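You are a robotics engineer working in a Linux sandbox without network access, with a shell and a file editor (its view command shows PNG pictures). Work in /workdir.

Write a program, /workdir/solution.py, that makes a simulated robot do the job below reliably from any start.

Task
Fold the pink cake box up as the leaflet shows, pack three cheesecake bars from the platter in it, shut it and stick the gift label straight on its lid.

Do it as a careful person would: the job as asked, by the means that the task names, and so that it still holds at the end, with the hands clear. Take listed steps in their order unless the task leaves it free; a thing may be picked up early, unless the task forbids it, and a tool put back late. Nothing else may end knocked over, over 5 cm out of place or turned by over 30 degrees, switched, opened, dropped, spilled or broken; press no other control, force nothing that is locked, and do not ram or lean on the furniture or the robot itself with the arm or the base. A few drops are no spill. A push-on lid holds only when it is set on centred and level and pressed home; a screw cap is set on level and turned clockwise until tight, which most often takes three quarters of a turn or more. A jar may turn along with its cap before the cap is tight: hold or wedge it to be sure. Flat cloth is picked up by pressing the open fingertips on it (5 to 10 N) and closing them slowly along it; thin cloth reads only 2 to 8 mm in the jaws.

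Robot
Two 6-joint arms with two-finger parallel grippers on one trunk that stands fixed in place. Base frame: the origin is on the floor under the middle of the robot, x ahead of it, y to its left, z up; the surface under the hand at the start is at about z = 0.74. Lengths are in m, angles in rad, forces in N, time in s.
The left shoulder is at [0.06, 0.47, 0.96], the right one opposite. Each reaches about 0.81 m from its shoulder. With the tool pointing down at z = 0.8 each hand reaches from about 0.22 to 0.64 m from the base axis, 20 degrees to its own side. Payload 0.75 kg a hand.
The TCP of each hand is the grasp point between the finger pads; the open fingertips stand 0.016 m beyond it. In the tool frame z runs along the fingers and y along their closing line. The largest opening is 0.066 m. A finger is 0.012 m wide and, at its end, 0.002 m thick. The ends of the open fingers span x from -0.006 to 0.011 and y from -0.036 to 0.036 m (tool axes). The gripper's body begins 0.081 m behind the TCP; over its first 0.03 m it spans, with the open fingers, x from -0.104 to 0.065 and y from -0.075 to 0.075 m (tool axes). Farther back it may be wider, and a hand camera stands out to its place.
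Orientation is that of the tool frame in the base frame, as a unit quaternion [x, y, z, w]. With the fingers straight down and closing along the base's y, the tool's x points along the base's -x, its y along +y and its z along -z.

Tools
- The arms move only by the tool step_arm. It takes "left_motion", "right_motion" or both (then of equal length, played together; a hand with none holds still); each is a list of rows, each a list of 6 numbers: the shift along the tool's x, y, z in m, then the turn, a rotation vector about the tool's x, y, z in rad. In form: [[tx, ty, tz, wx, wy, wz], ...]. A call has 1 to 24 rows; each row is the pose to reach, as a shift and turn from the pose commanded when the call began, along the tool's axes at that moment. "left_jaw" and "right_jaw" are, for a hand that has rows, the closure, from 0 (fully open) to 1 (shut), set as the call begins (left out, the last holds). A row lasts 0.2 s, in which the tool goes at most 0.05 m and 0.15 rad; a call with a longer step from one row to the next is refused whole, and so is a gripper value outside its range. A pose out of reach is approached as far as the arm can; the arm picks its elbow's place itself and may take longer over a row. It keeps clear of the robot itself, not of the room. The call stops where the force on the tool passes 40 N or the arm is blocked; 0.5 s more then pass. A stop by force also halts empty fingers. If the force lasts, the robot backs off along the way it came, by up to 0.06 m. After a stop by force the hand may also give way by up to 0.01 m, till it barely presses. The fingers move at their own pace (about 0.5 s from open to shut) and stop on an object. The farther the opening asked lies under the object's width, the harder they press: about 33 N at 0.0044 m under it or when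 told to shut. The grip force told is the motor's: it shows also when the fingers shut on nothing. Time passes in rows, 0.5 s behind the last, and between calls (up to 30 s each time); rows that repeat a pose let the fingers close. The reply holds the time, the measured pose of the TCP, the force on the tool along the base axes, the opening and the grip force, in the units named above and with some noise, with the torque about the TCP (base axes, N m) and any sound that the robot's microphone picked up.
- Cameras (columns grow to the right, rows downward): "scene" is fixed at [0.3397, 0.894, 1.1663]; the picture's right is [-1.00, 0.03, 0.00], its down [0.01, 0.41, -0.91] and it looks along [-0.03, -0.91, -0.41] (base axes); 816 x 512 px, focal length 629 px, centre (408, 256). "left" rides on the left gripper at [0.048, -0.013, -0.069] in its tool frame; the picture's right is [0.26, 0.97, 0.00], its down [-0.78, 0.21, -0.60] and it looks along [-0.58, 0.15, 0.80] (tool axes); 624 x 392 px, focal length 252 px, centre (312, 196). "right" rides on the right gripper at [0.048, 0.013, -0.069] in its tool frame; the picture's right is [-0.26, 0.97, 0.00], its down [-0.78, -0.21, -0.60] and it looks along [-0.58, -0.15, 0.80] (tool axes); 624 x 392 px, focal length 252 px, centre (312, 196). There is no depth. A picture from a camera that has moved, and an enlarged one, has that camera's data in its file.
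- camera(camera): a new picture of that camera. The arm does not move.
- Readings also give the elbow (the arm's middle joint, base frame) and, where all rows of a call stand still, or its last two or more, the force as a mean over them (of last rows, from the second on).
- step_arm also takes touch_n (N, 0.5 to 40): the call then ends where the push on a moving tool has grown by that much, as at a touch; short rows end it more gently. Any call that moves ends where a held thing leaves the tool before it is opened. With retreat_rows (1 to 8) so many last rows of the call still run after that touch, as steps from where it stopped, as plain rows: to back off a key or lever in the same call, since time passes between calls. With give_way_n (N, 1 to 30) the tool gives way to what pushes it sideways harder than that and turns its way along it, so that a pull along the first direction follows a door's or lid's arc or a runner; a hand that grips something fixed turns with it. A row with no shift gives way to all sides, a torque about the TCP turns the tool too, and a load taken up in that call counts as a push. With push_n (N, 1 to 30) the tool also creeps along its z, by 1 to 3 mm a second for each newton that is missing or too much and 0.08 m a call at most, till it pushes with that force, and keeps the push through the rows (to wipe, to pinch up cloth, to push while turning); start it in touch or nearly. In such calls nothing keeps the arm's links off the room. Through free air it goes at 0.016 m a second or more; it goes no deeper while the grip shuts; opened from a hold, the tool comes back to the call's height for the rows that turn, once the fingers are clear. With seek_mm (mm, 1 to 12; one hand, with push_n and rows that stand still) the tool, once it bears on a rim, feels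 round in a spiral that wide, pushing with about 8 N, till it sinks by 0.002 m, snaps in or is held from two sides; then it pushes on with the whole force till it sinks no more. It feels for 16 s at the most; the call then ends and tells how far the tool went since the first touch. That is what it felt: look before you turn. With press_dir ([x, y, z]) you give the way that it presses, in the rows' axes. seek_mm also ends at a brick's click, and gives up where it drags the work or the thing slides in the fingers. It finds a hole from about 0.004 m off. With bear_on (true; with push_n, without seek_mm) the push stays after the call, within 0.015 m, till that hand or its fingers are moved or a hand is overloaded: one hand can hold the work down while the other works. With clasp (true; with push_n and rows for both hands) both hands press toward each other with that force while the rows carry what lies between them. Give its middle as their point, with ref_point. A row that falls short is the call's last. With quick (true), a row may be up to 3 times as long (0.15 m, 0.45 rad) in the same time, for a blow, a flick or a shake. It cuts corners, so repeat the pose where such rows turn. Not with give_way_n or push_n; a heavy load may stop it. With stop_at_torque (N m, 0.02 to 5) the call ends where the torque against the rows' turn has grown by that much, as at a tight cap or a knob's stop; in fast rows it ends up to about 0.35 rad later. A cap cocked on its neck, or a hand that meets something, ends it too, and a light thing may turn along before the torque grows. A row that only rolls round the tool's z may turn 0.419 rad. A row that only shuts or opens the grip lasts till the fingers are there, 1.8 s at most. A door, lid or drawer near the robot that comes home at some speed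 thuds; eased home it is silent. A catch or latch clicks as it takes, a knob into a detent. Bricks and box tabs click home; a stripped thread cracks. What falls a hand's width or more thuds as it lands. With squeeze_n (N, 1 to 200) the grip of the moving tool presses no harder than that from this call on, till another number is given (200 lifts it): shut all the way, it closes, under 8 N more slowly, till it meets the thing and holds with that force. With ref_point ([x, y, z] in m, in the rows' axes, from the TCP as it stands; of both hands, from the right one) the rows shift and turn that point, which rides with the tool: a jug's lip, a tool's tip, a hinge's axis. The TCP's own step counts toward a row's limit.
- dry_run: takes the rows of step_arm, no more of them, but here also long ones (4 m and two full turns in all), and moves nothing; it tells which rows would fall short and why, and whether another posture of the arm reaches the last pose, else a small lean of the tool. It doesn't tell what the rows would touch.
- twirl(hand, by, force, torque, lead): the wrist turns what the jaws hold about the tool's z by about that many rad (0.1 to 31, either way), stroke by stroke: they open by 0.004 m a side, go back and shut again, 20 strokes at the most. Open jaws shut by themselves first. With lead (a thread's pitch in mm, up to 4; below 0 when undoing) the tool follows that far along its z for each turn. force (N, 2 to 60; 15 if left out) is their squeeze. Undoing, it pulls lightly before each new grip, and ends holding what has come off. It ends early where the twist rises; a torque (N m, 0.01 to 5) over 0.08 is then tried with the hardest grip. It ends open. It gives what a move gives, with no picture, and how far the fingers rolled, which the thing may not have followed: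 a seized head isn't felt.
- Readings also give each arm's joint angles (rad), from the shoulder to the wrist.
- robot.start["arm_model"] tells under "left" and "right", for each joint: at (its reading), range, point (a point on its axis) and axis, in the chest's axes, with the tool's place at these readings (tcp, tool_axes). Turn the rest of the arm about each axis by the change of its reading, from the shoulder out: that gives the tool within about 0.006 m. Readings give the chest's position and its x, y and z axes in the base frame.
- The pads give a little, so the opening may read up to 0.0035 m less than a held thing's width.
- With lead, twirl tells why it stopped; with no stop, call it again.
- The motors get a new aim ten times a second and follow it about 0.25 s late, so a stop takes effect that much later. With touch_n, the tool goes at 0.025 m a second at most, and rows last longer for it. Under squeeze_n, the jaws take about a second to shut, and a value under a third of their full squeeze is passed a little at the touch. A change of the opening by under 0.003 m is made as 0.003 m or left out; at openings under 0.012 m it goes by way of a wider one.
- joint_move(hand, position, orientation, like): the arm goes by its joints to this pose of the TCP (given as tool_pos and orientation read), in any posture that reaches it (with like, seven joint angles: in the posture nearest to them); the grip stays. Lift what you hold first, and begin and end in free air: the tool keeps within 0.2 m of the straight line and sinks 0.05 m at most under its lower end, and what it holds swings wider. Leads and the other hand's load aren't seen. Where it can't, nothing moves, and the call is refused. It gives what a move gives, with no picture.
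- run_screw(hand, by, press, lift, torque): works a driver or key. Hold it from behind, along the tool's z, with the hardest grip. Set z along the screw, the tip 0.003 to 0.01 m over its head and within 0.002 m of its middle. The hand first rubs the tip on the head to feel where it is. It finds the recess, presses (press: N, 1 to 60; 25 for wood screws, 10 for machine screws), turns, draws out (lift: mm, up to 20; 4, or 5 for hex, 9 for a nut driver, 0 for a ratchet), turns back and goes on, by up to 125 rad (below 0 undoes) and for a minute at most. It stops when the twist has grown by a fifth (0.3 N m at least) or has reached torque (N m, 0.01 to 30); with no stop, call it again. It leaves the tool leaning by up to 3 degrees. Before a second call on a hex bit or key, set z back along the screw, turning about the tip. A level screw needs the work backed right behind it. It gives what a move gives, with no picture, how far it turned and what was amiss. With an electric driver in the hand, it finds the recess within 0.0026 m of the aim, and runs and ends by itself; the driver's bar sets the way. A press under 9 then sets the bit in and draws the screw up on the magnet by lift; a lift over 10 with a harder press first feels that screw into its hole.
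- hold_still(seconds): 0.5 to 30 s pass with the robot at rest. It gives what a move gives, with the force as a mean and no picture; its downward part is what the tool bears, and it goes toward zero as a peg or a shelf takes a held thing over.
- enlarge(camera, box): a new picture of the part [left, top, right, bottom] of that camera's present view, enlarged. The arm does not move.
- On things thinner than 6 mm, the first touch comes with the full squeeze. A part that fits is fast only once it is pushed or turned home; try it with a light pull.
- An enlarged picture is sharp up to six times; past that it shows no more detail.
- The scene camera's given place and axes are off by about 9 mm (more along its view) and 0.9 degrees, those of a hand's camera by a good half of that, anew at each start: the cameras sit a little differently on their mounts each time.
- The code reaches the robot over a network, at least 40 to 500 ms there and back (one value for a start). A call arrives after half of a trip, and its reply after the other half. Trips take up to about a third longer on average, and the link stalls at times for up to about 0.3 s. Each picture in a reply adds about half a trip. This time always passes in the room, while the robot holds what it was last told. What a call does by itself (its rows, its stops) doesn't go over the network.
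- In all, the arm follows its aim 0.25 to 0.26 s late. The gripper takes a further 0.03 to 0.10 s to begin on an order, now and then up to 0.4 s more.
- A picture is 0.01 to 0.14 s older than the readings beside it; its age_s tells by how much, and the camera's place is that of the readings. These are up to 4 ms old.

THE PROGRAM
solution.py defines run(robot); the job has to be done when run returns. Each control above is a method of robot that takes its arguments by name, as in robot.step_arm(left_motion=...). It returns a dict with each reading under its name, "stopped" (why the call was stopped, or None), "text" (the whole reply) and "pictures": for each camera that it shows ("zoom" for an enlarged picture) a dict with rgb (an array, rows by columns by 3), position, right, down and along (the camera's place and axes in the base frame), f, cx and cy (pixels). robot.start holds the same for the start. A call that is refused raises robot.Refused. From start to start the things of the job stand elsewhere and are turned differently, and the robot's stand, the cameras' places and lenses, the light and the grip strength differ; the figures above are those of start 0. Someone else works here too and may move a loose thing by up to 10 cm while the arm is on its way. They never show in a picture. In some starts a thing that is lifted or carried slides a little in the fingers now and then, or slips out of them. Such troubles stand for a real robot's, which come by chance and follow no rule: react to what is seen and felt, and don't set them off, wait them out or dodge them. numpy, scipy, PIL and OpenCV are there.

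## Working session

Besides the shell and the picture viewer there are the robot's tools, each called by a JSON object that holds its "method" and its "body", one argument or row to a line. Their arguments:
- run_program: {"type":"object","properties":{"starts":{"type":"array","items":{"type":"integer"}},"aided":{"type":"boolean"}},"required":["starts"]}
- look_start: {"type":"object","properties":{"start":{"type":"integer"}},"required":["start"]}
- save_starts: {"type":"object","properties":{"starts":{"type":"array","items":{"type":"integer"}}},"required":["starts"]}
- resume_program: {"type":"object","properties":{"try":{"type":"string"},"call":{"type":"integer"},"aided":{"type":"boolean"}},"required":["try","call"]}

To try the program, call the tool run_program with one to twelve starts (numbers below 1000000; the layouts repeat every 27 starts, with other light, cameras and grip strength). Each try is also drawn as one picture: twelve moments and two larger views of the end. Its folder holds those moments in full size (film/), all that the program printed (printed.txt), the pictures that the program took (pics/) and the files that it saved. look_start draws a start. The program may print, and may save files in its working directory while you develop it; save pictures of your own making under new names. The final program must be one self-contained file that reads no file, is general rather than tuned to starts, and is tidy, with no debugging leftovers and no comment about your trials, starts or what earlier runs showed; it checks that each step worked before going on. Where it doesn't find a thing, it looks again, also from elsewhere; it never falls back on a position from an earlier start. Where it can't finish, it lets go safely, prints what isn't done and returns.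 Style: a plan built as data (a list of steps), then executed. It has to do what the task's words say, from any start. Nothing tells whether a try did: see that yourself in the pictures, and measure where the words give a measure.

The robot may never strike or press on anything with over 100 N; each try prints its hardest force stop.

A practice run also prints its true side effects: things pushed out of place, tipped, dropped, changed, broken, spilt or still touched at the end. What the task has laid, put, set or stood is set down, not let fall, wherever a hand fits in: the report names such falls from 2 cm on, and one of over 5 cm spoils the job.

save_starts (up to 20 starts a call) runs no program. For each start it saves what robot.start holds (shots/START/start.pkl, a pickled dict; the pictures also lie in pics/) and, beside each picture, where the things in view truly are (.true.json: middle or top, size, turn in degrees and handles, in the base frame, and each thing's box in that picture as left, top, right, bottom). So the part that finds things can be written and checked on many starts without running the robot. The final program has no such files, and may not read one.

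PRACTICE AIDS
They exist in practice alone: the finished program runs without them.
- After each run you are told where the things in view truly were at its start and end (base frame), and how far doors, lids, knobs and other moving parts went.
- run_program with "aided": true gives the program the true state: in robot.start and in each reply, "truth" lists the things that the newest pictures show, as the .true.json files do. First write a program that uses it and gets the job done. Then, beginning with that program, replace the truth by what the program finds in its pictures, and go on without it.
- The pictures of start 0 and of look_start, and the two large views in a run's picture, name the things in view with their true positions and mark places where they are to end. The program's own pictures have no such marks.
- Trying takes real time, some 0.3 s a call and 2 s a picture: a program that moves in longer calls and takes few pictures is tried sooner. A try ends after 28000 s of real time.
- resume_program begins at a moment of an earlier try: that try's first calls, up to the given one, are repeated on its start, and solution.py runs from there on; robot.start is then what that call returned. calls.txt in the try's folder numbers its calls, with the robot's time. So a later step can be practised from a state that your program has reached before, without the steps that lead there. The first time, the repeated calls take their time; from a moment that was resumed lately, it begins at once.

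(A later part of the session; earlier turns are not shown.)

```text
truly, at the end (base frame, m): gift label middle [0.414, -0.004, 0.804], turned -91.0 degrees; platter middle [0.35, 0.316, 0.743], turned -82.0 degrees; pink cake box left wall top middle [0.412, 0.108, 0.805], turned to 89.3 degrees (shut 90.0, open 0.0); label feeder middle [0.376, -0.417, 0.777], turned -118.0 degrees; pink cake box left outer wall middle [0.412, 0.111, 0.773], turned to 89.6 degrees (shut 90.0, open 0.0); pink cake box left lid wing middle [0.413, 0.1, 0.779], turned to 89.0 degrees (shut 90.0, open 0.0); pink cake box left inner wall middle [0.412, 0.104, 0.774], turned to 90.1 degrees (shut 90.0, open 0.0); pink cake box right wall top middle [0.408, -0.073, 0.805], turned to 86.5 degrees (shut 90.0, open 0.0); pink cake box right outer wall middle [0.407, -0.076, 0.773], turned to 89.6 degrees (shut 90.0, open 0.0); pink cake box right lid wing middle [0.409, -0.065, 0.779], turned to 89.1 degrees (shut 90.0, open 0.0); pink cake box right inner wall middle [0.408, -0.069, 0.774], turned to 92.9 degrees (shut 90.0, open 0.0); pink cake box lid middle [0.41, 0.017, 0.802], turned to 91.0 degrees (shut 90.0, open 0.0); pink cake box front wall middle [0.353, 0.019, 0.773], turned to 89.2 degrees (shut 90.0, open 0.0); pink cake box back wall middle [0.466, 0.016, 0.773], turned to 91.2 degrees (shut 90.0, open 0.0)
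truly, parts that move: pink cake box back wall turns from 90 (shut) to 0 (open) degrees: -0 at the start, -0.7 to 152.3 on the way, 91.2 at the end; pink cake box right back ear turns from 90 (shut) to 0 (open) degrees: 0 at the start, -42.3 to 141.5 on the way, 89.5 at the end; pink cake box lid turns from 90 (shut) to 0 (open) degrees: -0 at the start, -14.6 to 91.5 on the way, 91 at the end; pink cake box right lid wing turns from 90 (shut) to 0 (open) degrees: 0 at the start, -1.4 to 162.5 on the way, 89.1 at the end; pink cake box right outer wall turns from 90 (shut) to 0 (open) degrees: -0 at the start, -0.2 to 90.3 on the way, 89.6 at the end; pink cake box left back ear turns from 90 (shut) to 0 (open) degrees: 0 at the start, -42.4 to 142.5 on the way, 89.5 at the end; pink cake box right wall top turns from 90 (shut) to 0 (open) degrees: 0 at the start, -3.6 to 87.4 on the way, 86.5 at the end; pink cake box left lid wing turns from 90 (shut) to 0 (open) degrees: 0 at the start, -0.4 to 162.5 on the way, 89 at the end
END step 25 t=2225 real 2872 |

start 20: the program ran to its end; ended at 2136 s after 1357 calls; force stops 0; side effects: none; picture: runs/102_start20/film.png
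truly, at the start (base frame, m): pink cake box middle [0.427, -0.014, 0.741], turned 76.0 degrees; cheesecake bar middle [0.506, 0.429, 0.758], turned -58.0 degrees; pink cake box inside top [0.423, -0.013, 0.743], turned 76.0 degrees; cheesecake bar middle [0.371, 0.351, 0.758], turned -57.0 degrees; cheesecake bar middle [0.439, 0.39, 0.758], turned -62.0 degrees; gift label middle [0.538, -0.342, 0.815], turned -87.0 degrees; pink cake box left lid wing middle [0.232, -0.074, 0.741], turned to 0.0 degrees (shut 90.0, open 0.0); pink cake box left back ear middle [0.315, -0.105, 0.741], turned to 0.0 degrees (shut 90.0, open 0.0); pink cake box lid middle [0.258, 0.028, 0.741], turned to -0.0 degrees (shut 90.0, open 0.0); pink cake box back wall middle [0.341, 0.007, 0.741], turned to -0.0 degrees (shut 90.0, open 0.0); pink cake box left outer wall middle [0.396, -0.136, 0.741], turned to -0.0 degrees (shut 90.0, open 0.0); pink cake box tuck flap middle [0.177, 0.048, 0.741], turned to -0.0 degrees (shut 90.0, open 0.0); pink cake box left wall top middle [0.388, -0.169, 0.741], turned to 0.0 degrees (shut 90.0, open 0.0); platter middle [0.439, 0.39, 0.743], turned -60.0 degrees; pink cake box left inner wall middle [0.38, -0.203, 0.741], turned to 0.0 degrees (shut 90.0, open 0.0); pink cake box right lid wing middle [0.283, 0.13, 0.741], turned to 0.0 degrees (shut 90.0, open 0.0)
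truly, at the end (base frame, m): gift label middle [0.415, -0.001, 0.804], turned -89.0 degrees; pink cake box left wall top middle [0.408, 0.105, 0.804], turned to 94.0 degrees (shut 90.0, open 0.0); pink cake box right wall top middle [0.412, -0.076, 0.805], turned to 85.3 degrees (shut 90.0, open 0.0); pink cake box left outer wall middle [0.408, 0.108, 0.773], turned to 89.6 degrees (shut 90.0, open 0.0); pink cake box left lid wing middle [0.409, 0.097, 0.779], turned to 89.0 degrees (shut 90.0, open 0.0); pink cake box left inner wall middle [0.408, 0.101, 0.773], turned to 85.3 degrees (shut 90.0, open 0.0); pink cake box right outer wall middle [0.412, -0.079, 0.773], turned to 89.6 degrees (shut 90.0, open 0.0); pink cake box right inner wall middle [0.412, -0.072, 0.774], turned to 94.0 degrees (shut 90.0, open 0.0); platter middle [0.439, 0.39, 0.743], turned -60.0 degrees; pink cake box lid middle [0.411, 0.015, 0.802], turned to 91.0 degrees (shut 90.0, open 0.0); pink cake box front wall middle [0.353, 0.013, 0.773], turned to 89.2 degrees (shut 90.0, open 0.0); label feeder middle [0.576, -0.34, 0.777], turned -87.0 degrees
truly, parts that move: pink cake box left lid wing turns from 90 (shut) to 0 (open) degrees: 0 at the start, 0 to 162.1 on the way, 89 at the end; pink cake box left back ear turns from 90 (shut) to 0 (open) degrees: 0 at the start, -30.9 to 141.9 on the way, 89.5 at the end; pink cake box lid turns from 90 (shut) to 0 (open) degrees: -0 at the start, -11.9 to 91.5 on the way, 91 at the end; pink cake box back wall turns from 90 (shut) to 0 (open) degrees: -0 at the start, -0.5 to 149.2 on the way, 91.1 at the end; pink cake box left outer wall turns from 90 (shut) to 0 (open) degrees: -0 at the start, -0.1 to 90.4 on the way, 89.6 at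 the end; pink cake box tuck flap turns from 90 (shut) to 0 (open) degrees: -0 at the start, -0.5 to 145.5 on the way, 88.6 at the end; pink cake box left wall top turns from 90 (shut) to 0 (open) degrees: 0 at the start, -3.5 to 94.9 on the way, 94 at the end; pink cake box left inner wall turns from 90 (shut) to 0 (open) degrees: 0 at the start, 0 to 104.8 on the way, 85.3 at the end
shut the lid: the lid is caught
shut the lid: the lid is caught
shut the lid: the lid is caught
END step 25 t=2136 real 2988 |

start 21: the program ran to its end; ended at 2152 s after 1223 calls; force stops 0; side effects: none; picture: runs/102_start21/film.png
truly, at the start (base frame, m): pink cake box middle [0.339, 0.062, 0.741], turned -93.0 degrees; cheesecake bar middle [0.622, 0.351, 0.758], turned 108.0 degrees; pink cake box inside top [0.343, 0.062, 0.743], turned -93.0 degrees; cheesecake bar middle [0.471, 0.31, 0.758], turned 107.0 degrees; cheesecake bar middle [0.547, 0.331, 0.758], turned 103.0 degrees; gift label middle [0.437, -0.317, 0.815], turned -98.0 degrees; pink cake box right front ear middle [0.246, -0.048, 0.741], turned to -0.0 degrees (shut 90.0, open 0.0); pink cake box right outer wall middle [0.332, -0.063, 0.741], turned to -0.0 degrees (shut 90.0, open 0.0); pink cake box front wall middle [0.252, 0.067, 0.741], turned to 0.0 degrees (shut 90.0, open 0.0); pink cake box right wall top middle [0.33, -0.097, 0.741], turned to 0.0 degrees (shut 90.0, open 0.0); pink cake box right inner wall middle [0.328, -0.132, 0.741], turned to 0.0 degrees (shut 90.0, open 0.0); pink cake box right back ear middle [0.419, -0.057, 0.741], turned to 0.0 degrees (shut 90.0, open 0.0); pink cake box back wall middle [0.427, 0.057, 0.741], turned to -0.0 degrees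 (shut 90.0, open 0.0); pink cake box left inner wall middle [0.35, 0.256, 0.741], turned to 0.0 degrees (shut 90.0, open 0.0); pink cake box left front ear middle [0.259, 0.182, 0.741], turned to -0.0 degrees (shut 90.0, open 0.0); pink cake box left wall top middle [0.348, 0.222, 0.741], turned to 0.0 degrees (shut 90.0, open 0.0)
truly, at the end (base frame, m): gift label middle [0.414, 0.008, 0.804], turned -89.0 degrees; pink cake box left wall top middle [0.41, 0.112, 0.805], turned to 86.2 degrees (shut 90.0, open 0.0); pink cake box left outer wall middle [0.41, 0.115, 0.773], turned to 89.6 degrees (shut 90.0, open 0.0); pink cake box left lid wing middle [0.411, 0.104, 0.779], turned to 89.9 degrees (shut 90.0, open 0.0); pink cake box left inner wall middle [0.41, 0.108, 0.774], turned to 93.1 degrees (shut 90.0, open 0.0); pink cake box right wall top middle [0.409, -0.068, 0.805], turned to 87.2 degrees (shut 90.0, open 0.0); label feeder middle [0.474, -0.322, 0.777], turned -98.0 degrees; pink cake box right outer wall middle [0.409, -0.072, 0.773], turned to 89.6 degrees (shut 90.0, open 0.0); pink cake box right lid wing middle [0.41, -0.06, 0.779], turned to 90.1 degrees (shut 90.0, open 0.0); pink cake box right inner wall middle [0.409, -0.065, 0.774], turned to 92.1 degrees (shut 90.0, open 0.0); pink cake box lid middle [0.41, 0.022, 0.802], turned to 91.1 degrees (shut 90.0, open 0.0); pink cake box front wall middle [0.353, 0.022, 0.773], turned to 89.2 degrees (shut 90.0, open 0.0); platter middle [0.547, 0.331, 0.743], turned 105.0 degrees; pink cake box back wall middle [0.466, 0.022, 0.773], turned to 91.2 degrees (shut 90.0, open 0.0)
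truly, parts that move: pink cake box right front ear turns from 90 (shut) to 0 (open) degrees: -0 at the start, -43.9 to 142 on the way, 89.5 at the end; pink cake box right outer wall turns from 90 (shut) to 0 (open) degrees: -0 at the start, -0.2 to 90.4 on the way, 89.6 at the end; pink cake box front wall turns from 90 (shut) to 0 (open) degrees: 0 at the start, 0 to 152.5 on the way, 89.2 at the end; pink cake box right wall top turns from 90 (shut) to 0 (open) degrees: 0 at the start, -2.8 to 88.3 on the way, 87.2 at the end; pink cake box right inner wall turns from 90 (shut) to 0 (open) degrees: 0 at the start, 0 to 109.6 on the way, 92.1 at the end; pink cake box right back ear turns from 90 (shut) to 0 (open) degrees: 0 at the start, -58.6 to 138.5 on the way, 89.5 at the end; pink cake box back wall turns from 90 (shut) to 0 (open) degrees: -0 at the start, -0.4 to 156.9 on the way, 91.2 at the end; pink cake box left inner wall turns from 90 (shut) to 0 (open) degrees: 0 at the start, 0 to 109.5 on the way, 93.1 at the end
END step 25 t=2152 real 2919 |

start 22: the program ran to its end; ended at 2051 s after 1241 calls; force stops 0; side effects: none; picture: runs/102_start22/film.png
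truly, at the start (base frame, m): pink cake box middle [0.262, 0.084, 0.741], turned -88.0 degrees; cheesecake bar middle [0.491, 0.385, 0.758], turned 24.0 degrees; pink cake box inside top [0.266, 0.085, 0.743], turned -88.0 degrees; cheesecake bar middle [0.436, 0.53, 0.758], turned 23.0 degrees; cheesecake bar middle [0.463, 0.457, 0.758], turned 19.0 degrees; gift label middle [0.341, -0.366, 0.815], turned -64.0 degrees; pink cake box right outer wall middle [0.266, -0.041, 0.741], turned to -0.0 degrees (shut 90.0, open 0.0); platter middle [0.463, 0.457, 0.743], turned 21.0 degrees; pink cake box right back ear middle [0.352, -0.028, 0.741], turned to 0.0 degrees (shut 90.0, open 0.0); pink cake box right wall top middle [0.267, -0.075, 0.741], turned to 0.0 degrees (shut 90.0, open 0.0); pink cake box right inner wall middle [0.268, -0.11, 0.741], turned to 0.0 degrees (shut 90.0, open 0.0); pink cake box right front ear middle [0.179, -0.033, 0.741], turned to -0.0 degrees (shut 90.0, open 0.0); pink cake box back wall middle [0.35, 0.087, 0.741], turned to -0.0 degrees (shut 90.0, open 0.0); pink cake box right lid wing middle [0.44, -0.016, 0.741], turned to 0.0 degrees (shut 90.0, open 0.0); pink cake box front wall middle [0.174, 0.082, 0.741], turned to 0.0 degrees (shut 90.0, open 0.0); pink cake box lid middle [0.436, 0.089, 0.741], turned to -0.0 degrees (shut 90.0, open 0.0)
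truly, at the end (base frame, m): gift label middle [0.418, 0.001, 0.804], turned -89.0 degrees; label feeder middle [0.375, -0.349, 0.777], turned -65.0 degrees; pink cake box left wall top middle [0.415, 0.112, 0.805], turned to 86.8 degrees (shut 90.0, open 0.0); pink cake box left outer wall middle [0.415, 0.115, 0.773], turned to 89.6 degrees (shut 90.0, open 0.0); pink cake box left lid wing middle [0.416, 0.104, 0.779], turned to 89.1 degrees (shut 90.0, open 0.0); pink cake box left inner wall middle [0.415, 0.108, 0.774], turned to 92.6 degrees (shut 90.0, open 0.0); pink cake box right wall top middle [0.416, -0.069, 0.805], turned to 86.4 degrees (shut 90.0, open 0.0); pink cake box right outer wall middle [0.416, -0.072, 0.773], turned to 89.6 degrees (shut 90.0, open 0.0); pink cake box right inner wall middle [0.416, -0.065, 0.774], turned to 92.9 degrees (shut 90.0, open 0.0); pink cake box lid middle [0.416, 0.022, 0.802], turned to 91.3 degrees (shut 90.0, open 0.0); pink cake box front wall middle [0.359, 0.021, 0.773], turned to 89.3 degrees (shut 90.0, open 0.0); platter middle [0.463, 0.457, 0.743], turned 21.0 degrees
truly, parts that move: pink cake box right outer wall turns from 90 (shut) to 0 (open) degrees: -0 at the start, -0.1 to 90.1 on the way, 89.6 at the end; pink cake box right back ear turns from 90 (shut) to 0 (open) degrees: 0 at the start, -51.1 to 139.9 on the way, 89.5 at the end; pink cake box right wall top turns from 90 (shut) to 0 (open) degrees: 0 at the start, -3.4 to 87.1 on the way, 86.4 at the end; pink cake box right inner wall turns from 90 (shut) to 0 (open) degrees: 0 at the start, -0.1 to 110.1 on the way, 92.9 at the end; pink cake box right front ear turns from 90 (shut) to 0 (open) degrees: -0 at the start, -31.9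 to 145.1 on the way, 89.5 at the end; pink cake box back wall turns from 90 (shut) to 0 (open) degrees: -0 at the start, -0.3 to 154.7 on the way, 91.1 at the end; pink cake box right lid wing turns from 90 (shut) to 0 (open) degrees: 0 at the start, -0.3 to 160.5 on the way, 89.1 at the end; pink cake box front wall turns from 90 (shut) to 0 (open) degrees: 0 at the start, 0 to 149.5 on the way, 89.3 at the end
END step 25 t=2051 real 2774 |

start 23: the program ran to its end; ended at 1738 s after 1011 calls; force stops 0; side effects: none; picture: runs/102_start23/film.png
truly, at the start (base frame, m): pink cake box middle [0.335, -0.078, 0.741], turned -91.0 degrees; cheesecake bar middle [0.305, 0.433, 0.758], turned -174.0 degrees; pink cake box inside top [0.339, -0.078, 0.743], turned -91.0 degrees; cheesecake bar middle [0.314, 0.278, 0.758], turned -175.0 degrees; cheesecake bar middle [0.31, 0.356, 0.758], turned -179.0 degrees; gift label middle [0.533, -0.32, 0.815], turned -78.0 degrees; pink cake box front wall middle [0.247, -0.076, 0.741], turned to 0.0 degrees (shut 90.0, open 0.0); pink cake box left front ear middle [0.25, 0.039, 0.741], turned to -0.0 degrees (shut 90.0, open 0.0); pink cake box left outer wall middle [0.337, 0.047, 0.741], turned to -0.0 degrees (shut 90.0, open 0.0); pink cake box right front ear middle [0.247, -0.191, 0.741], turned to -0.0 degrees (shut 90.0, open 0.0); pink cake box back wall middle [0.423, -0.079, 0.741], turned to -0.0 degrees (shut 90.0, open 0.0); pink cake box right outer wall middle [0.333, -0.203, 0.741], turned to -0.0 degrees (shut 90.0, open 0.0); pink cake box left wall top middle [0.338, 0.082, 0.741], turned to 0.0 degrees (shut 90.0, open 0.0); pink cake box left back ear middle [0.424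, 0.036, 0.741], turned to 0.0 degrees (shut 90.0, open 0.0); pink cake box right wall top middle [0.332, -0.238, 0.741], turned to 0.0 degrees (shut 90.0, open 0.0); pink cake box left inner wall middle [0.338, 0.116, 0.741], turned to 0.0 degrees (shut 90.0, open 0.0)
truly, at the end (base frame, m): pink cake box middle [0.366, -0.035, 0.741], turned -88.0 degrees; cheesecake bar middle [0.372, -0.006, 0.755], turned -178.0 degrees; pink cake box inside top [0.37, -0.035, 0.743], turned -88.0 degrees; cheesecake bar middle [0.376, -0.063, 0.755], turned -179.0 degrees; cheesecake bar middle [0.305, 0.433, 0.758], turned -174.0 degrees; gift label middle [0.533, -0.32, 0.815], turned -78.0 degrees; pink cake box right lid wing middle [0.431, -0.139, 0.86], turned to 0.0 degrees (shut 90.0, open 0.0); pink cake box right wall top middle [0.369, -0.125, 0.805], turned to 85.6 degrees (shut 90.0, open 0.0); pink cake box right front ear middle [0.336, -0.126, 0.772], turned to 89.5 degrees (shut 90.0, open 0.0); pink cake box right outer wall middle [0.369, -0.129, 0.773], turned to 89.6 degrees (shut 90.0, open 0.0); pink cake box left lid wing middle [0.425, 0.072, 0.86], turned to 0.0 degrees (shut 90.0, open 0.0); pink cake box left wall top middle [0.363, 0.1, 0.792], turned to 41.0 degrees (shut 90.0, open 0.0); pink cake box right inner wall middle [0.369, -0.121, 0.774], turned to 93.7 degrees (shut 90.0, open 0.0); pink cake box tuck flap middle [0.431, -0.033, 0.942], turned to -0.0 degrees (shut 90.0, open 0.0); platter middle [0.31, 0.356, 0.743], turned -177.0 degrees; pink cake box left inner wall middle [0.363, 0.072, 0.808], turned to 67.5 degrees (shut 90.0, open 0.0)
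truly, parts that move: pink cake box front wall turns from 90 (shut) to 0 (open) degrees: 0 at the start, 0 to 148.9 on the way, 88.1 at the end; pink cake box left front ear turns from 90 (shut) to 0 (open) degrees: -0 at the start, -13.7 to 148 on the way, 87.6 at the end; pink cake box left outer wall turns from 90 (shut) to 0 (open) degrees: -0 at the start, -0.2 to 90.3 on the way, 48.3 at the end; pink cake box right front ear turns from 90 (shut) to 0 (open) degrees: -0 at the start, -29.6 to 143.3 on the way, 89.5 at the end; pink cake box back wall turns from 90 (shut) to 0 (open) degrees: -0 at the start, -0.4 to 148.7 on the way, 87.8 at the end; pink cake box right outer wall turns from 90 (shut) to 0 (open) degrees: -0 at the start, -0.1 to 90.3 on the way, 89.6 at the end; pink cake box left wall top turns from 90 (shut) to 0 (open) degrees: 0 at the start, -2.8 to 73.4 on the way, 41 at the end; pink cake box left back ear turns from 90 (shut) to 0 (open) degrees: 0 at the start, -29.2 to 139.7 on the way, 84.4 at the end
pack the third bar: the box has been moved
pack the third bar: the box has been moved
pack the third bar: the box has been moved
pack the third bar: the box has been moved
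FAILED 17 pack the third bar it did not work in 4 tries
END step 17 t=1738 real 2288 |

start 24: the program ran to its end; ended at 2308 s after 1290 calls; force stops 1, the hardest at 44 N; side effects: none; picture: runs/102_start24/film.png
truly, at the start (base frame, m): pink cake box middle [0.441, 0.053, 0.741], turned 52.0 degrees; cheesecake bar middle [0.352, 0.412, 0.758], turned 137.0 degrees; pink cake box inside top [0.438, 0.056, 0.743], turned 52.0 degrees; cheesecake bar middle [0.3, 0.353, 0.758], turned 141.0 degrees; cheesecake bar middle [0.403, 0.47, 0.758], turned 142.0 degrees; gift label middle [0.538, -0.252, 0.815], turned -94.0 degrees; platter middle [0.352, 0.412, 0.743], turned 139.0 degrees; pink cake box right lid wing middle [0.368, 0.244, 0.741], turned to 0.0 degrees (shut 90.0, open 0.0); pink cake box right back ear middle [0.443, 0.197, 0.741], turned to 0.0 degrees (shut 90.0, open 0.0); pink cake box left back ear middle [0.302, 0.016, 0.741], turned to 0.0 degrees (shut 90.0, open 0.0); pink cake box left wall top middle [0.343, -0.073, 0.741], turned to 0.0 degrees (shut 90.0, open 0.0); pink cake box left outer wall middle [0.364, -0.045, 0.741], turned to -0.0 degrees (shut 90.0, open 0.0); pink cake box right inner wall middle [0.56, 0.206, 0.741], turned to 0.0 degrees (shut 90.0, open 0.0); pink cake box left inner wall middle [0.322, -0.1, 0.741], turned to 0.0 degrees (shut 90.0, open 0.0); pink cake box left lid wing middle [0.238, 0.078, 0.741], turned to 0.0 degrees (shut 90.0, open 0.0); pink cake box right wall top middle [0.539, 0.179, 0.741], turned to 0.0 degrees (shut 90.0, open 0.0)
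truly, at the end (base frame, m): gift label middle [0.408, -0.001, 0.804], turned -88.0 degrees; pink cake box left wall top middle [0.406, 0.107, 0.805], turned to 87.4 degrees (shut 90.0, open 0.0); pink cake box left outer wall middle [0.406, 0.11, 0.773], turned to 89.6 degrees (shut 90.0, open 0.0); pink cake box left lid wing middle [0.407, 0.098, 0.779], turned to 91.0 degrees (shut 90.0, open 0.0); pink cake box left inner wall middle [0.406, 0.103, 0.774], turned to 92.0 degrees (shut 90.0, open 0.0); pink cake box right wall top middle [0.408, -0.073, 0.805], turned to 86.1 degrees (shut 90.0, open 0.0); platter middle [0.352, 0.412, 0.743], turned 139.0 degrees; pink cake box right outer wall middle [0.408, -0.077, 0.773], turned to 89.6 degrees (shut 90.0, open 0.0); pink cake box right lid wing middle [0.409, -0.065, 0.779], turned to 89.3 degrees (shut 90.0, open 0.0); pink cake box right inner wall middle [0.408, -0.07, 0.774], turned to 93.2 degrees (shut 90.0, open 0.0); pink cake box lid middle [0.407, 0.017, 0.802], turned to 91.0 degrees (shut 90.0, open 0.0); pink cake box front wall middle [0.35, 0.016, 0.773], turned to 89.2 degrees (shut 90.0, open 0.0); label feeder middle [0.575, -0.255, 0.777], turned -94.0 degrees; pink cake box back wall middle [0.463, 0.017, 0.773], turned to 91.2 degrees (shut 90.0, open 0.0)
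truly, parts that move: pink cake box right lid wing turns from 90 (shut) to 0 (open) degrees: 0 at the start, 0 to 161.3 on the way, 89.3 at the end; pink cake box right back ear turns from 90 (shut) to 0 (open) degrees: 0 at the start, -31.8 to 139.3 on the way, 89.5 at the end; pink cake box left back ear turns from 90 (shut) to 0 (open) degrees: 0 at the start, -32 to 141.7 on the way, 89.5 at the end; pink cake box left wall top turns from 90 (shut) to 0 (open) degrees: 0 at the start, -2.8 to 88.3 on the way, 87.4 at the end; pink cake box left outer wall turns from 90 (shut) to 0 (open) degrees: -0 at the start, -0.1 to 90.4 on the way, 89.6 at the end; pink cake box right inner wall turns from 90 (shut) to 0 (open) degrees: 0 at the start, 0 to 110.2 on the way, 93.2 at the end; pink cake box left inner wall turns from 90 (shut) to 0 (open) degrees: 0 at the start, 0 to 110.2 on the way, 92 at the end; pink cake box left lid wing turns from 90 (shut) to 0 (open) degrees: 0 at the start, -0.5 to 164.4 on the way, 91 at the end
raise the front wall more: a move fell short: stopped in row 1 (left hand): the force on the tool passed its limit at 44 N (the readings are from after the stop); the commanded pose is now the measured one
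END step 25 t=2308 real 3046 |

start 25: the program ran to its end; ended at 265 s after 194 calls; force stops 0; side effects: none; picture: runs/102_start25/film.png
truly, at the start (base frame, m): pink cake box middle [0.315, -0.058, 0.741], turned -69.0 degrees; cheesecake bar middle [0.422, 0.435, 0.758], turned 1.0 degrees; pink cake box inside top [0.319, -0.057, 0.743], turned -69.0 degrees; cheesecake bar middle [0.42, 0.279, 0.758], turned 2.0 degrees; cheesecake bar middle [0.421, 0.357, 0.758], turned -3.0 degrees; gift label middle [0.52, -0.389, 0.815], turned -59.0 degrees; pink cake box right outer wall middle [0.361, -0.174, 0.741], turned to -0.0 degrees (shut 90.0, open 0.0); pink cake box back wall middle [0.397, -0.026, 0.741], turned to -0.0 degrees (shut 90.0, open 0.0); pink cake box front wall middle [0.234, -0.09, 0.741], turned to 0.0 degrees (shut 90.0, open 0.0); pink cake box right back ear middle [0.438, -0.134, 0.741], turned to 0.0 degrees (shut 90.0, open 0.0); pink cake box right wall top middle [0.373, -0.207, 0.741], turned to 0.0 degrees (shut 90.0, open 0.0); pink cake box right front ear middle [0.276, -0.197, 0.741], turned to -0.0 degrees (shut 90.0, open 0.0); platter middle [0.421, 0.357, 0.743], turned -1.0 degrees; pink cake box right inner wall middle [0.386, -0.239, 0.741], turned to 0.0 degrees (shut 90.0, open 0.0); pink cake box left outer wall middle [0.27, 0.058, 0.741], turned to -0.0 degrees (shut 90.0, open 0.0); pink cake box lid middle [0.478, 0.005, 0.741], turned to -0.0 degrees (shut 90.0, open 0.0)
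truly, at the end (base frame, m): pink cake box middle [0.322, 0.032, 0.742], turned -108.0 degrees; cheesecake bar middle [0.428, 0.447, 0.758], turned 2.0 degrees; pink cake box inside top [0.326, 0.031, 0.743], turned -108.0 degrees; cheesecake bar middle [0.43, 0.291, 0.758], turned 3.0 degrees; cheesecake bar middle [0.429, 0.369, 0.758], turned -2.0 degrees; gift label middle [0.52, -0.389, 0.815], turned -59.0 degrees; pink cake box left front ear middle [0.276, 0.169, 0.742], turned to 0.0 degrees (shut 90.0, open 0.0); pink cake box right inner wall middle [0.261, -0.152, 0.742], turned to 0.3 degrees (shut 90.0, open 0.0); pink cake box left inner wall middle [0.384, 0.217, 0.742], turned to 0.1 degrees (shut 90.0, open 0.0); pink cake box left wall top middle [0.373, 0.184, 0.742], turned to 0.4 degrees (shut 90.0, open 0.0); pink cake box right wall top middle [0.271, -0.119, 0.742], turned to 0.5 degrees (shut 90.0, open 0.0); pink cake box left outer wall middle [0.362, 0.151, 0.742], turned to 0.0 degrees (shut 90.0, open 0.0); pink cake box right outer wall middle [0.283, -0.086, 0.742], turned to 0.0 degrees (shut 90.0, open 0.0); pink cake box right back ear middle [0.368, -0.104, 0.742], turned to 0.0 degrees (shut 90.0, open 0.0); platter middle [0.429, 0.369, 0.743], turned 1.0 degrees; pink cake box front wall middle [0.239, 0.06, 0.742], turned to 0.1 degrees (shut 90.0, open 0.0)
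truly, parts that move: pink cake box right outer wall turns from 90 (shut) to 0 (open) degrees: -0 at the start, -0.1 to -0 on the way, 0 at the end; pink cake box back wall turns from 90 (shut) to 0 (open) degrees: -0 at the start, -0 to -0 on the way, -0 at the end; pink cake box front wall turns from 90 (shut) to 0 (open) degrees: 0 at the start, 0 to 0.1 on the way, 0.1 at the end; pink cake box right back ear turns from 90 (shut) to 0 (open) degrees: 0 at the start, 0 to 0 on the way, 0 at the end; pink cake box right wall top turns from 90 (shut) to 0 (open) degrees: 0 at the start, -0.2 to 0.5 on the way, 0.5 at the end; pink cake box right front ear turns from 90 (shut) to 0 (open) degrees: -0 at the start, -0 to -0 on the way, 0 at the end; pink cake box right inner wall turns from 90 (shut) to 0 (open) degrees: 0 at the start, 0 to 0.3 on the way, 0.3 at the end; pink cake box left outer wall turns from 90 (shut) to 0 (open) degrees: -0 at the start, -0.1 to -0 on the way, 0 at the end
raise the front wall: a move fell short: out of reach
raise the front wall: a move fell short: out of reach
raise the front wall: a move fell short: out of reach
raise the front wall: a move fell short: out of reach
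FAILED 1 raise the front wall it did not work in 4 tries
END step 1 t=265 real 355 |
```

```bash
cd /workdir; echo == 25; grep -v 'came\|join\|park' runs/102_start25/log.txt | sed -n '/next 1:/,$p' | cut -c1-330 | head -60
```

```text
== 25
== call 53 t=74 next 1:raise the front wall | 
STATION [  0.317  -0.057 -68.544] -> [   0.32     0.035 -110.5  ]
GRIPS [[-165.0, 15.0], [165.0, 15.0]] 15 of 15
  54 step hover:1072<hold:1079 L[-168.6   14.4   89.5] F[-2 -1  1] w0.0
  55 hold has_moved:1059<glance:1066
  58 step hover:1074<hold:1079 L[-166.9   13.9   14.4] F[1 0 0] w0.0
  59 step hover:1074<hold:1079 L[-167.5   13.9   12.7] F[0 0 0] w0.0
  60 step hover:1074<hold:1079 L[-169.5   13.6   12.6] F[-3  0  0] w0.0
  61 step hold:1080<drag:1129 L[-166.8   15.3    5.3] F[-2  0  1] w0.0
  62 step hold:1081<drag:1129 L[-166.3   15.2    2.2] F[-1  1  7] w0.0
LIFT left 0.6
  63 step hover:1072<hold:1079 R[166.2  10.2  87.5] F[ 0 -1  0] w0.0
  64 step hover:1074<hold:1079 R[167.1  13.2  12.6] F[-1  0  2] w0.0
  65 step hover:1074<hold:1079 R[167.1  13.   12. ] F[ 0 -1  1] w0.0
  66 step hover:1074<hold:1079 R[167.1  13.   12. ] F[-1  1  1] w0.0
  67 step hold:1080<drag:1129 R[166.2  13.6   6. ] F[ 0 -2  0] w0.0
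  68 step hold:1081<drag:1129 R[166.3  13.4   2.8] F[1 0 8] w0.0
LIFT right 0.0
  69 step drag:1137<bring:1120 L[-177.1   44.2    2.8] F[ 1 -2  4] w0.0 R[148.6  -0.9   2.6] F[2 3 4] w0.0
  70 step drag:1137<bring:1120 L[-184.9   66.1    2.4] F[ 1 -2  5] w0.0 R[134.7 -13.2   2.8] F[3 2 5] w0.0
  71 step drag:1137<bring:1120 L[-191.8   87.7    2.8] F[-1 -3  5] w0.0 R[119.8 -25.1   2.7] F[0 4 5] w0.0
  72 step drag:1137<bring:1120 L[-187.7   97.7    2.4] F[-4 -7 16] w0.0 R[114.9 -37.8   2.5] F[3 4 7] w0.0
  73 step drag:1137<bring:1120 L[-181.   115.5    2.3] F[-3 -3  9] w0.0 R[103.3 -56.9   2.6] F[1 5 6] w0.0
  74 step drag:1137<bring:1120 L[-185.2  125.7    2.2] F[ 3 -3  9] w0.0 R[ 78.7 -76.7   2.9] F[3 1 7] w0.0
  75 step drag:1137<bring:1120 L[-196.6  157.6    2. ] F[ 0 -6 11] w0.0 R[ 51.  -66.2   2.5] F[10 -5 18] w0.0
  76 step drag:1141<bring:1120 L[-195.5  165.1   16.2] F[ 0 -1 -1] w0.0 R[ 41.6 -61.8  19.1] F[ 0  0 -2] w0.0
  77 step drag:1141<bring:1120 L[-196.7  165.    87. ] F[-1  0 -3] w0.0 R[ 41.5 -61.8  88.2] F[ 0  0 -1] w0.0
  80 hold look:1046<bring:1123
LOOK 83 5807/0.95 cpu 0.8  | [   0.323    0.027 -106.793] || 
STATION [   0.323    0.027 -106.793] -> [   0.32     0.035 -110.5  ]
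GRIPS [[-150.0, -30.0], [150.0, 30.0]] 4 of 4
  84 step hover:1072<hold:1079 L[-151.9  -26.4   93.4] F[-1 -2  0] w0.0
  85 hold has_moved:1059<glance:1066
  88 step hover:1074<hold:1079 L[-150.4  -26.1   17.8] F[0 0 1] w0.0
  89 step hover:1074<hold:1079 L[-150.   -28.2   15.6] F[0 1 1] w0.0
  90 step hover:1074<hold:1079 L[-148.9  -30.1   15.1] F[0 0 1] w0.0
  91 step hold:1080<drag:1129 L[-149.4  -30.4    4.2] F[-1  0  2] w0.0
  92 step hold:1081<drag:1129 L[-150.2  -31.2    2.3] F[ 0  1 10] w0.0
LIFT left 1.1
  93 step hover:1072<hold:1079 R[146.2  27.7  93.7] F[2 0 0] w0.0
  94 step hover:1074<hold:1079 R[144.2  28.2  18.8] F[-1  0  0] w0.0
  95 step hover:1074<hold:1079 R[146.3  26.6  15.5] F[-1  0  1] w0.0
  96 step hover:1074<hold:1079 R[149.4  27.5  13.8] F[-1  1  1] w0.0
  97 step hold:1080<drag:1129 R[149.8  28.2   5.8] F[0 0 1] w0.0
  98 step hold:1081<drag:1129 R[151.9  28.4   2.7] F[-1 -1  7] w0.0
LIFT right 0.1
  99 step drag:1137<bring:1120 L[-149.1  -31.6    3. ] F[-1  1 10] w0.0 R[158.7  18.    2.7] F[-1  4  6] w0.0
  100 step drag:1137<bring:1120 L[-159.2  -27.9    2.7] F[ 4 -1  8] w0.0 R[149.1  18.5   2.6] F[ 7  0 10] w0.0
  101 step drag:1141<bring:1120 L[-163.9  -28.1   12.4] F[ 0  0 -1] w0.0 R[144.8  17.9  15. ] F[ 0  0 -2] w0.0
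  102 step drag:1141<bring:1120 L[-162.1  -23.9   83.9] F[ 0  0 -2] w0.0 R[145.   17.9  85.5] F[ 0  0 -1] w0.0
  105 hold look:1046<bring:1123
LOOK 108 5741/0.94 cpu 0.8  | [   0.323    0.034 -108.389] || 
  109 step rock:1177<rock_front:1199 L[-57.  -92.   61.5] F[-1 -1  0] w65.9
  110 hold has_moved:1059<glance:1066
  113 step rock:1179<rock_front:1199 L[-56.2 -90.7   9.4] F[1 0 2] w65.9
  114 step rock:1179<rock_front:1199 L[-57.7 -92.    6.8] F[0 1 1] w65.9
  115 step rock:1179<rock_front:1199 L[-58.5 -92.8   6.9] F[0 0 1] w65.9
  116 step rock:1180<rock_front:1199 L[-58.8 -93.    6. ] F[-3 -4  9] w65.9
  117 step rock:1181<rock_front:1199 L[-58.4 -92.8   5.7] F[-3 -6 16] w65.9 left hand out of reach, approached as far as the arm can: row 1 (row 1: the arm would meet the robot's body; short by 0.006 m and 0.017 rad)
PRINT raise the front wall: a move fell short: out of reach
```

```bash
cd /workdir; for s in 14 15 16 17 18 19 20 21 22 23 24; do echo $s $(grep -A1 'fold_back_wall' runs/102_start$s/log.txt | grep -c .) $(sed -n '/next 5:/,/next 13:/p' runs/102_start$s/log.txt | grep '^LOOK' | grep -o ' B=[0-9]*' | tr -d '\n'); done; echo == 18; sed -n '/next 11:/,$p' runs/102_start18/log.txt | grep -v 'came\|join\|park\|hover' | cut -c1-190 | sed -n '22,100p'
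```

```text
14 44 B=89 B=88 B=87 B=88 B=89 B=88 B=87 B=85 B=88
15 44 B=89 B=85 B=88 B=86 B=88 B=87 B=87 B=86 B=86 B=84 B=88
16 44 B=90 B=87 B=89 B=86 B=89 B=86 B=85 B=85 B=85 B=85 B=85 B=88
17 44 B=88 B=85 B=84 B=88 B=87 B=87 B=86 B=83 B=83 B=82 B=82 B=88
18 44 B=87 B=84 B=87 B=84 B=86 B=86 B=86 B=85 B=83 B=82 B=84 B=84 B=84 B=84
19 44 B=90 B=87 B=89 B=88 B=89 B=89 B=88 B=87 B=87 B=86 B=85 B=89
20 42 B=89 B=88 B=87 B=88 B=88 B=88 B=87 B=85 B=88
21 44 B=91 B=89 B=88 B=87 B=91 B=91 B=90 B=91 B=88 B=89
22 42 B=91 B=87 B=90 B=87 B=88 B=89 B=88 B=88 B=86 B=88
23 44 B=89 B=85 B=88 B=85 B=87 B=87 B=87 B=86 B=86 B=84 B=82 B=84 B=85
24 44 B=89 B=88 B=88 B=88 B=88 B=88 B=87 B=87 B=86 B=88
== 18
LIFT right 1.1
  596 step crease_side:1349<carry_out:1686 L[-210.2   -6.6   92.1] F[-1 -2  0] w40.0
  597 step crease_side:1350<carry_out:1686 L[-210.    -6.4    7.7] F[1 1 2] w40.0
  598 step crease_side:1350<carry_out:1686 L[-210.1   -6.6    6.7] F[1 1 3] w40.0
  599 step crease_side:1350<carry_out:1686 L[-210.4   -7.4    6.4] F[1 2 1] w40.0
  600 step crease_side:1351<carry_out:1686 L[-154.3   -6.7   43.2] F[-3 -1  1] w40.3
  601 step crease_side:1352<carry_out:1686 L[-164.    -7.3   44.9] F[ 5  2 -1] w1.9
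  602 step crease_side:1353<carry_out:1686 L[-100.2   -9.6  108.7] F[-4 -2 -3] w1.9
  603 hold crease_side:1354<carry_out:1686 R[ 51.8 -24.    3. ] F[ 2 -1 21] w0.0
  604 step crease_side:1355<carry_out:1686 L[-145.2  -11.9   95.4] F[ 5  1 -5] w1.9
  605 step crease_side:1356<carry_out:1686 L[-144.3  -12.6   95.9] F[1 1 1] w56.0
  606 step crease_side:1360<carry_out:1686 L[-136.8   -9.4   49. ] F[0 0 2] w56.0
  607 step crease_side:1360<carry_out:1686 L[-137.9  -10.5   46.8] F[-2 -1  0] w56.0
  608 step crease_side:1360<carry_out:1686 L[-137.1   -9.7   46.5] F[-2 -1  1] w56.0
  609 step crease_side:1361<carry_out:1686 L[-115.3   -4.2   63. ] F[-3 -2  1] w20.2
  610 step crease_side:1361<carry_out:1686 L[-115.4   -5.3   62.1] F[-1 -1  1] w20.2
  611 step crease_side:1361<carry_out:1686 L[-115.6   -5.7   61. ] F[-2 -1  0] w20.2
  612 step pinch:1146<crease_side:1362 L[-115.5   -5.6   61. ] F[-2 -2  1] w2.2
  613 step crease_side:1363<carry_out:1686 L[-149.6   -6.1   33.7] F[-2 -1  6] w2.9
  614 hold crease_side:1364<carry_out:1686 R[ 51.5 -24.2   2.6] F[ 1  0 21] w0.0
  615 step crease_side:1365<carry_out:1686 L[-138.4   -5.5   47.2] F[ 0 -1  1] w2.2
  616 step crease_side:1366<carry_out:1686 L[-138.3   -4.6   47.2] F[ 1  1 -1] w30.4
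  617 step crease_side:1367<carry_out:1686 L[-115.3   -5.1  121.7] F[ 0  1 -1] w30.4
  619 step let_go:1094<crease_side:1369 R[ 51.3 -24.3   2.7] F[ 1 -1  5] w0.0
  620 step let_go:1095<crease_side:1369 R[ 49.3 -22.1 113.7] F[ 0  0 -1] w0.0
  623 hold look:1046<carry_out:1693
LOOK 626 3685/0.88 3624/0.83 cpu 3.9 F=90 B=82 LFE=88 LBE=84 LO=45 LT=43 LI=22 RFE=96 RBE=84 RI=22 | [  0.347  -0.001 -88.854] || 
  627 hold checkpoint:1792<run_:1817
== call 627 t=1108 next 12:latch the left wall | 
  630 hold has_moved:1059<glance:1066
  636 step hold:1080<hold_floor:1335 R[ 49.2 -23.1   5.5] F[ 2 -1  1] w0.0
  637 step hold:1081<hold_floor:1335 R[ 48.8 -22.5   2.8] F[-1  0 22] w0.0
LIFT right 1.0
  638 step latch_side:1377<carry_out:1686 L[-252.8  -44.5  237.7] F[0 1 0] w65.9
  645 step latch_side:1377<carry_out:1686 L[-212.9  -19.8  129. ] F[-1 -1 -1] w65.9
  646 step latch_side:1378<carry_out:1686 L[-175.6  -18.4   76.2] F[-2 -1  2] w65.9
  647 step latch_side:1378<carry_out:1686 L[-175.6  -20.    75.2] F[-1 -1  1] w65.9
  648 step latch_side:1378<carry_out:1686 L[-175.   -18.7   75.5] F[-1  0  0] w65.9
  649 step latch_side:1379<carry_out:1686 L[-100.3  -23.6   58.9] F[-2 -2  2] w65.9
  650 step latch_side:1380<carry_out:1686 L[-84.6 -23.8  60.7] F[-2 -1  2] w65.9
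  651 step latch_side:1381<carry_out:1686 L[-90.5 -21.8  60.8] F[2 1 0] w65.9
  652 step latch_side:1382<carry_out:1686 L[-91.1 -21.7  60.3] F[ 0  1 -1] w50.2
  653 step latch_side:1384<carry_out:1686 L[-79.8 -21.8  61.6] F[-3 -1  1] w50.2
  654 step latch_side:1384<carry_out:1686 L[-79.1 -22.1  62.1] F[-3 -1  2] w50.2
  655 step latch_side:1384<carry_out:1686 L[-77.3 -23.4  62.1] F[-3 -1  1] w50.2
  656 step latch_side:1384<carry_out:1686 L[-72.7 -25.2  60.7] F[-2 -1  0] w50.2
  657 step latch_side:1384<carry_out:1686 L[-72.4 -25.5  60.2] F[-3 -2  2] w50.2
  658 step latch_side:1384<carry_out:1686 L[-72.4 -25.5  59.3] F[-2 -1  1] w50.2
  659 step latch_side:1384<carry_out:1686 L[-72.4 -25.5  58.8] F[-2 -2  2] w50.2
  660 step latch_side:1384<carry_out:1686 L[-73.3 -23.7  52.2] F[-3 -1  2] w49.9
  661 step latch_side:1384<carry_out:1686 L[-73.3 -22.5  44.3] F[-2 -1  2] w49.9
  662 step latch_side:1386<carry_out:1686 L[-75.1 -22.2  42. ] F[ 0 -2  1] w50.2
  663 step latch_side:1387<carry_out:1686 L[-76.2 -22.9  41.7] F[-3 -1  2] w39.0
  664 step latch_side:1386<carry_out:1686 L[-77.4 -23.3  30.8] F[1 0 1] w42.2
  665 step latch_side:1387<carry_out:1686 L[-78.4 -23.3  29.6] F[0 0 2] w35.5
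  666 step latch_side:1386<carry_out:1686 L[-78.6 -22.7  20.9] F[1 0 2] w35.5
  667 step latch_side:1387<carry_out:1686 L[-80.3 -22.6  18.2] F[2 0 3] w32.3
  668 step latch_side:1386<carry_out:1686 L[-83.7 -23.4  18.4] F[ 5  2 -2] w32.6
  669 step latch_side:1387<carry_out:1686 L[-84.2 -23.5  18.7] F[ 5  2 -2] w22.7
  670 step latch_side:1389<carry_out:1686 L[-90.3 -23.5  18.2] F[9 3 0] w8.6
  671 step latch_side:1391<carry_out:1686 L[-90.1 -23.4  17.3] F[-3 -3 14] w9.0
  672 step latch_side:1392<carry_out:1686 L[-90.  -20.7   4.2] F[-7 -6 24] w9.0
  673 step latch_side:1393<carry_out:1686 L[-90.1 -21.    3.5] F[5 0 3] w8.6
  674 step latch_side:1394<carry_out:1686 L[-89.1 -21.2   3.6] F[ 2  0 -1] w29.8
  675 step latch_side:1395<carry_out:1686 L[-96.2 -20.9  77.4] F[-1  0 -2] w29.4
  690 step latch_side:1400<carry_out:1686 L[-84.9  -7.2  69.2] F[ 0 -1  2] w0.0
  691 step latch_side:1400<carry_out:1686 L[-84.2  -6.9  68.4] F[ 1  2 13] w0.0
  692 step latch_side:1400<carry_out:1686 L[-83.4  -6.7  67.9] F[ 2  3 23] w0.0
  693 step let_go:1094<latch_side:1401 L[-83.5  -7.   68.2] F[-1  0  2] w0.0
  694 step let_go:1095<latch_side:1401 L[-83.7  -8.3 107.3] F[-1  1 -2] w0.0
  697 step let_go:1094<latch_side:1403 R[ 48.9 -23.1   2.8] F[ 0 -1  4] w0.0
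  698 step let_go:1095<latch_side:1403 R[ 47.2 -21.  116.1] F[ 0  1 -1] w0.0
  701 hold look:1046<carry_out:1693
LOOK 704 3490/0.78 3479/0.84 cpu 2.4 F=88 B=84 LFE=90 LBE=90 LO=53 LT=90 LI=90 RFE=96 RBE=84 RI=21 | [  0.346  -0.001 -88.884] || 
  707 hold has_moved:1059<glance:1066
  713 step hold:1080<hold_floor:1335 R[ 52.1 -23.1   4.2] F[0 0 1] w0.0
  714 step hold:1081<hold_floor:1335 R[ 52.  -23.    2.4] F[ 0  0 27] w0.0
LIFT right 1.5
  715 step latch_side:1377<carry_out:1686 L[-251.4  -44.2  231. ] F[0 0 0] w65.9
```

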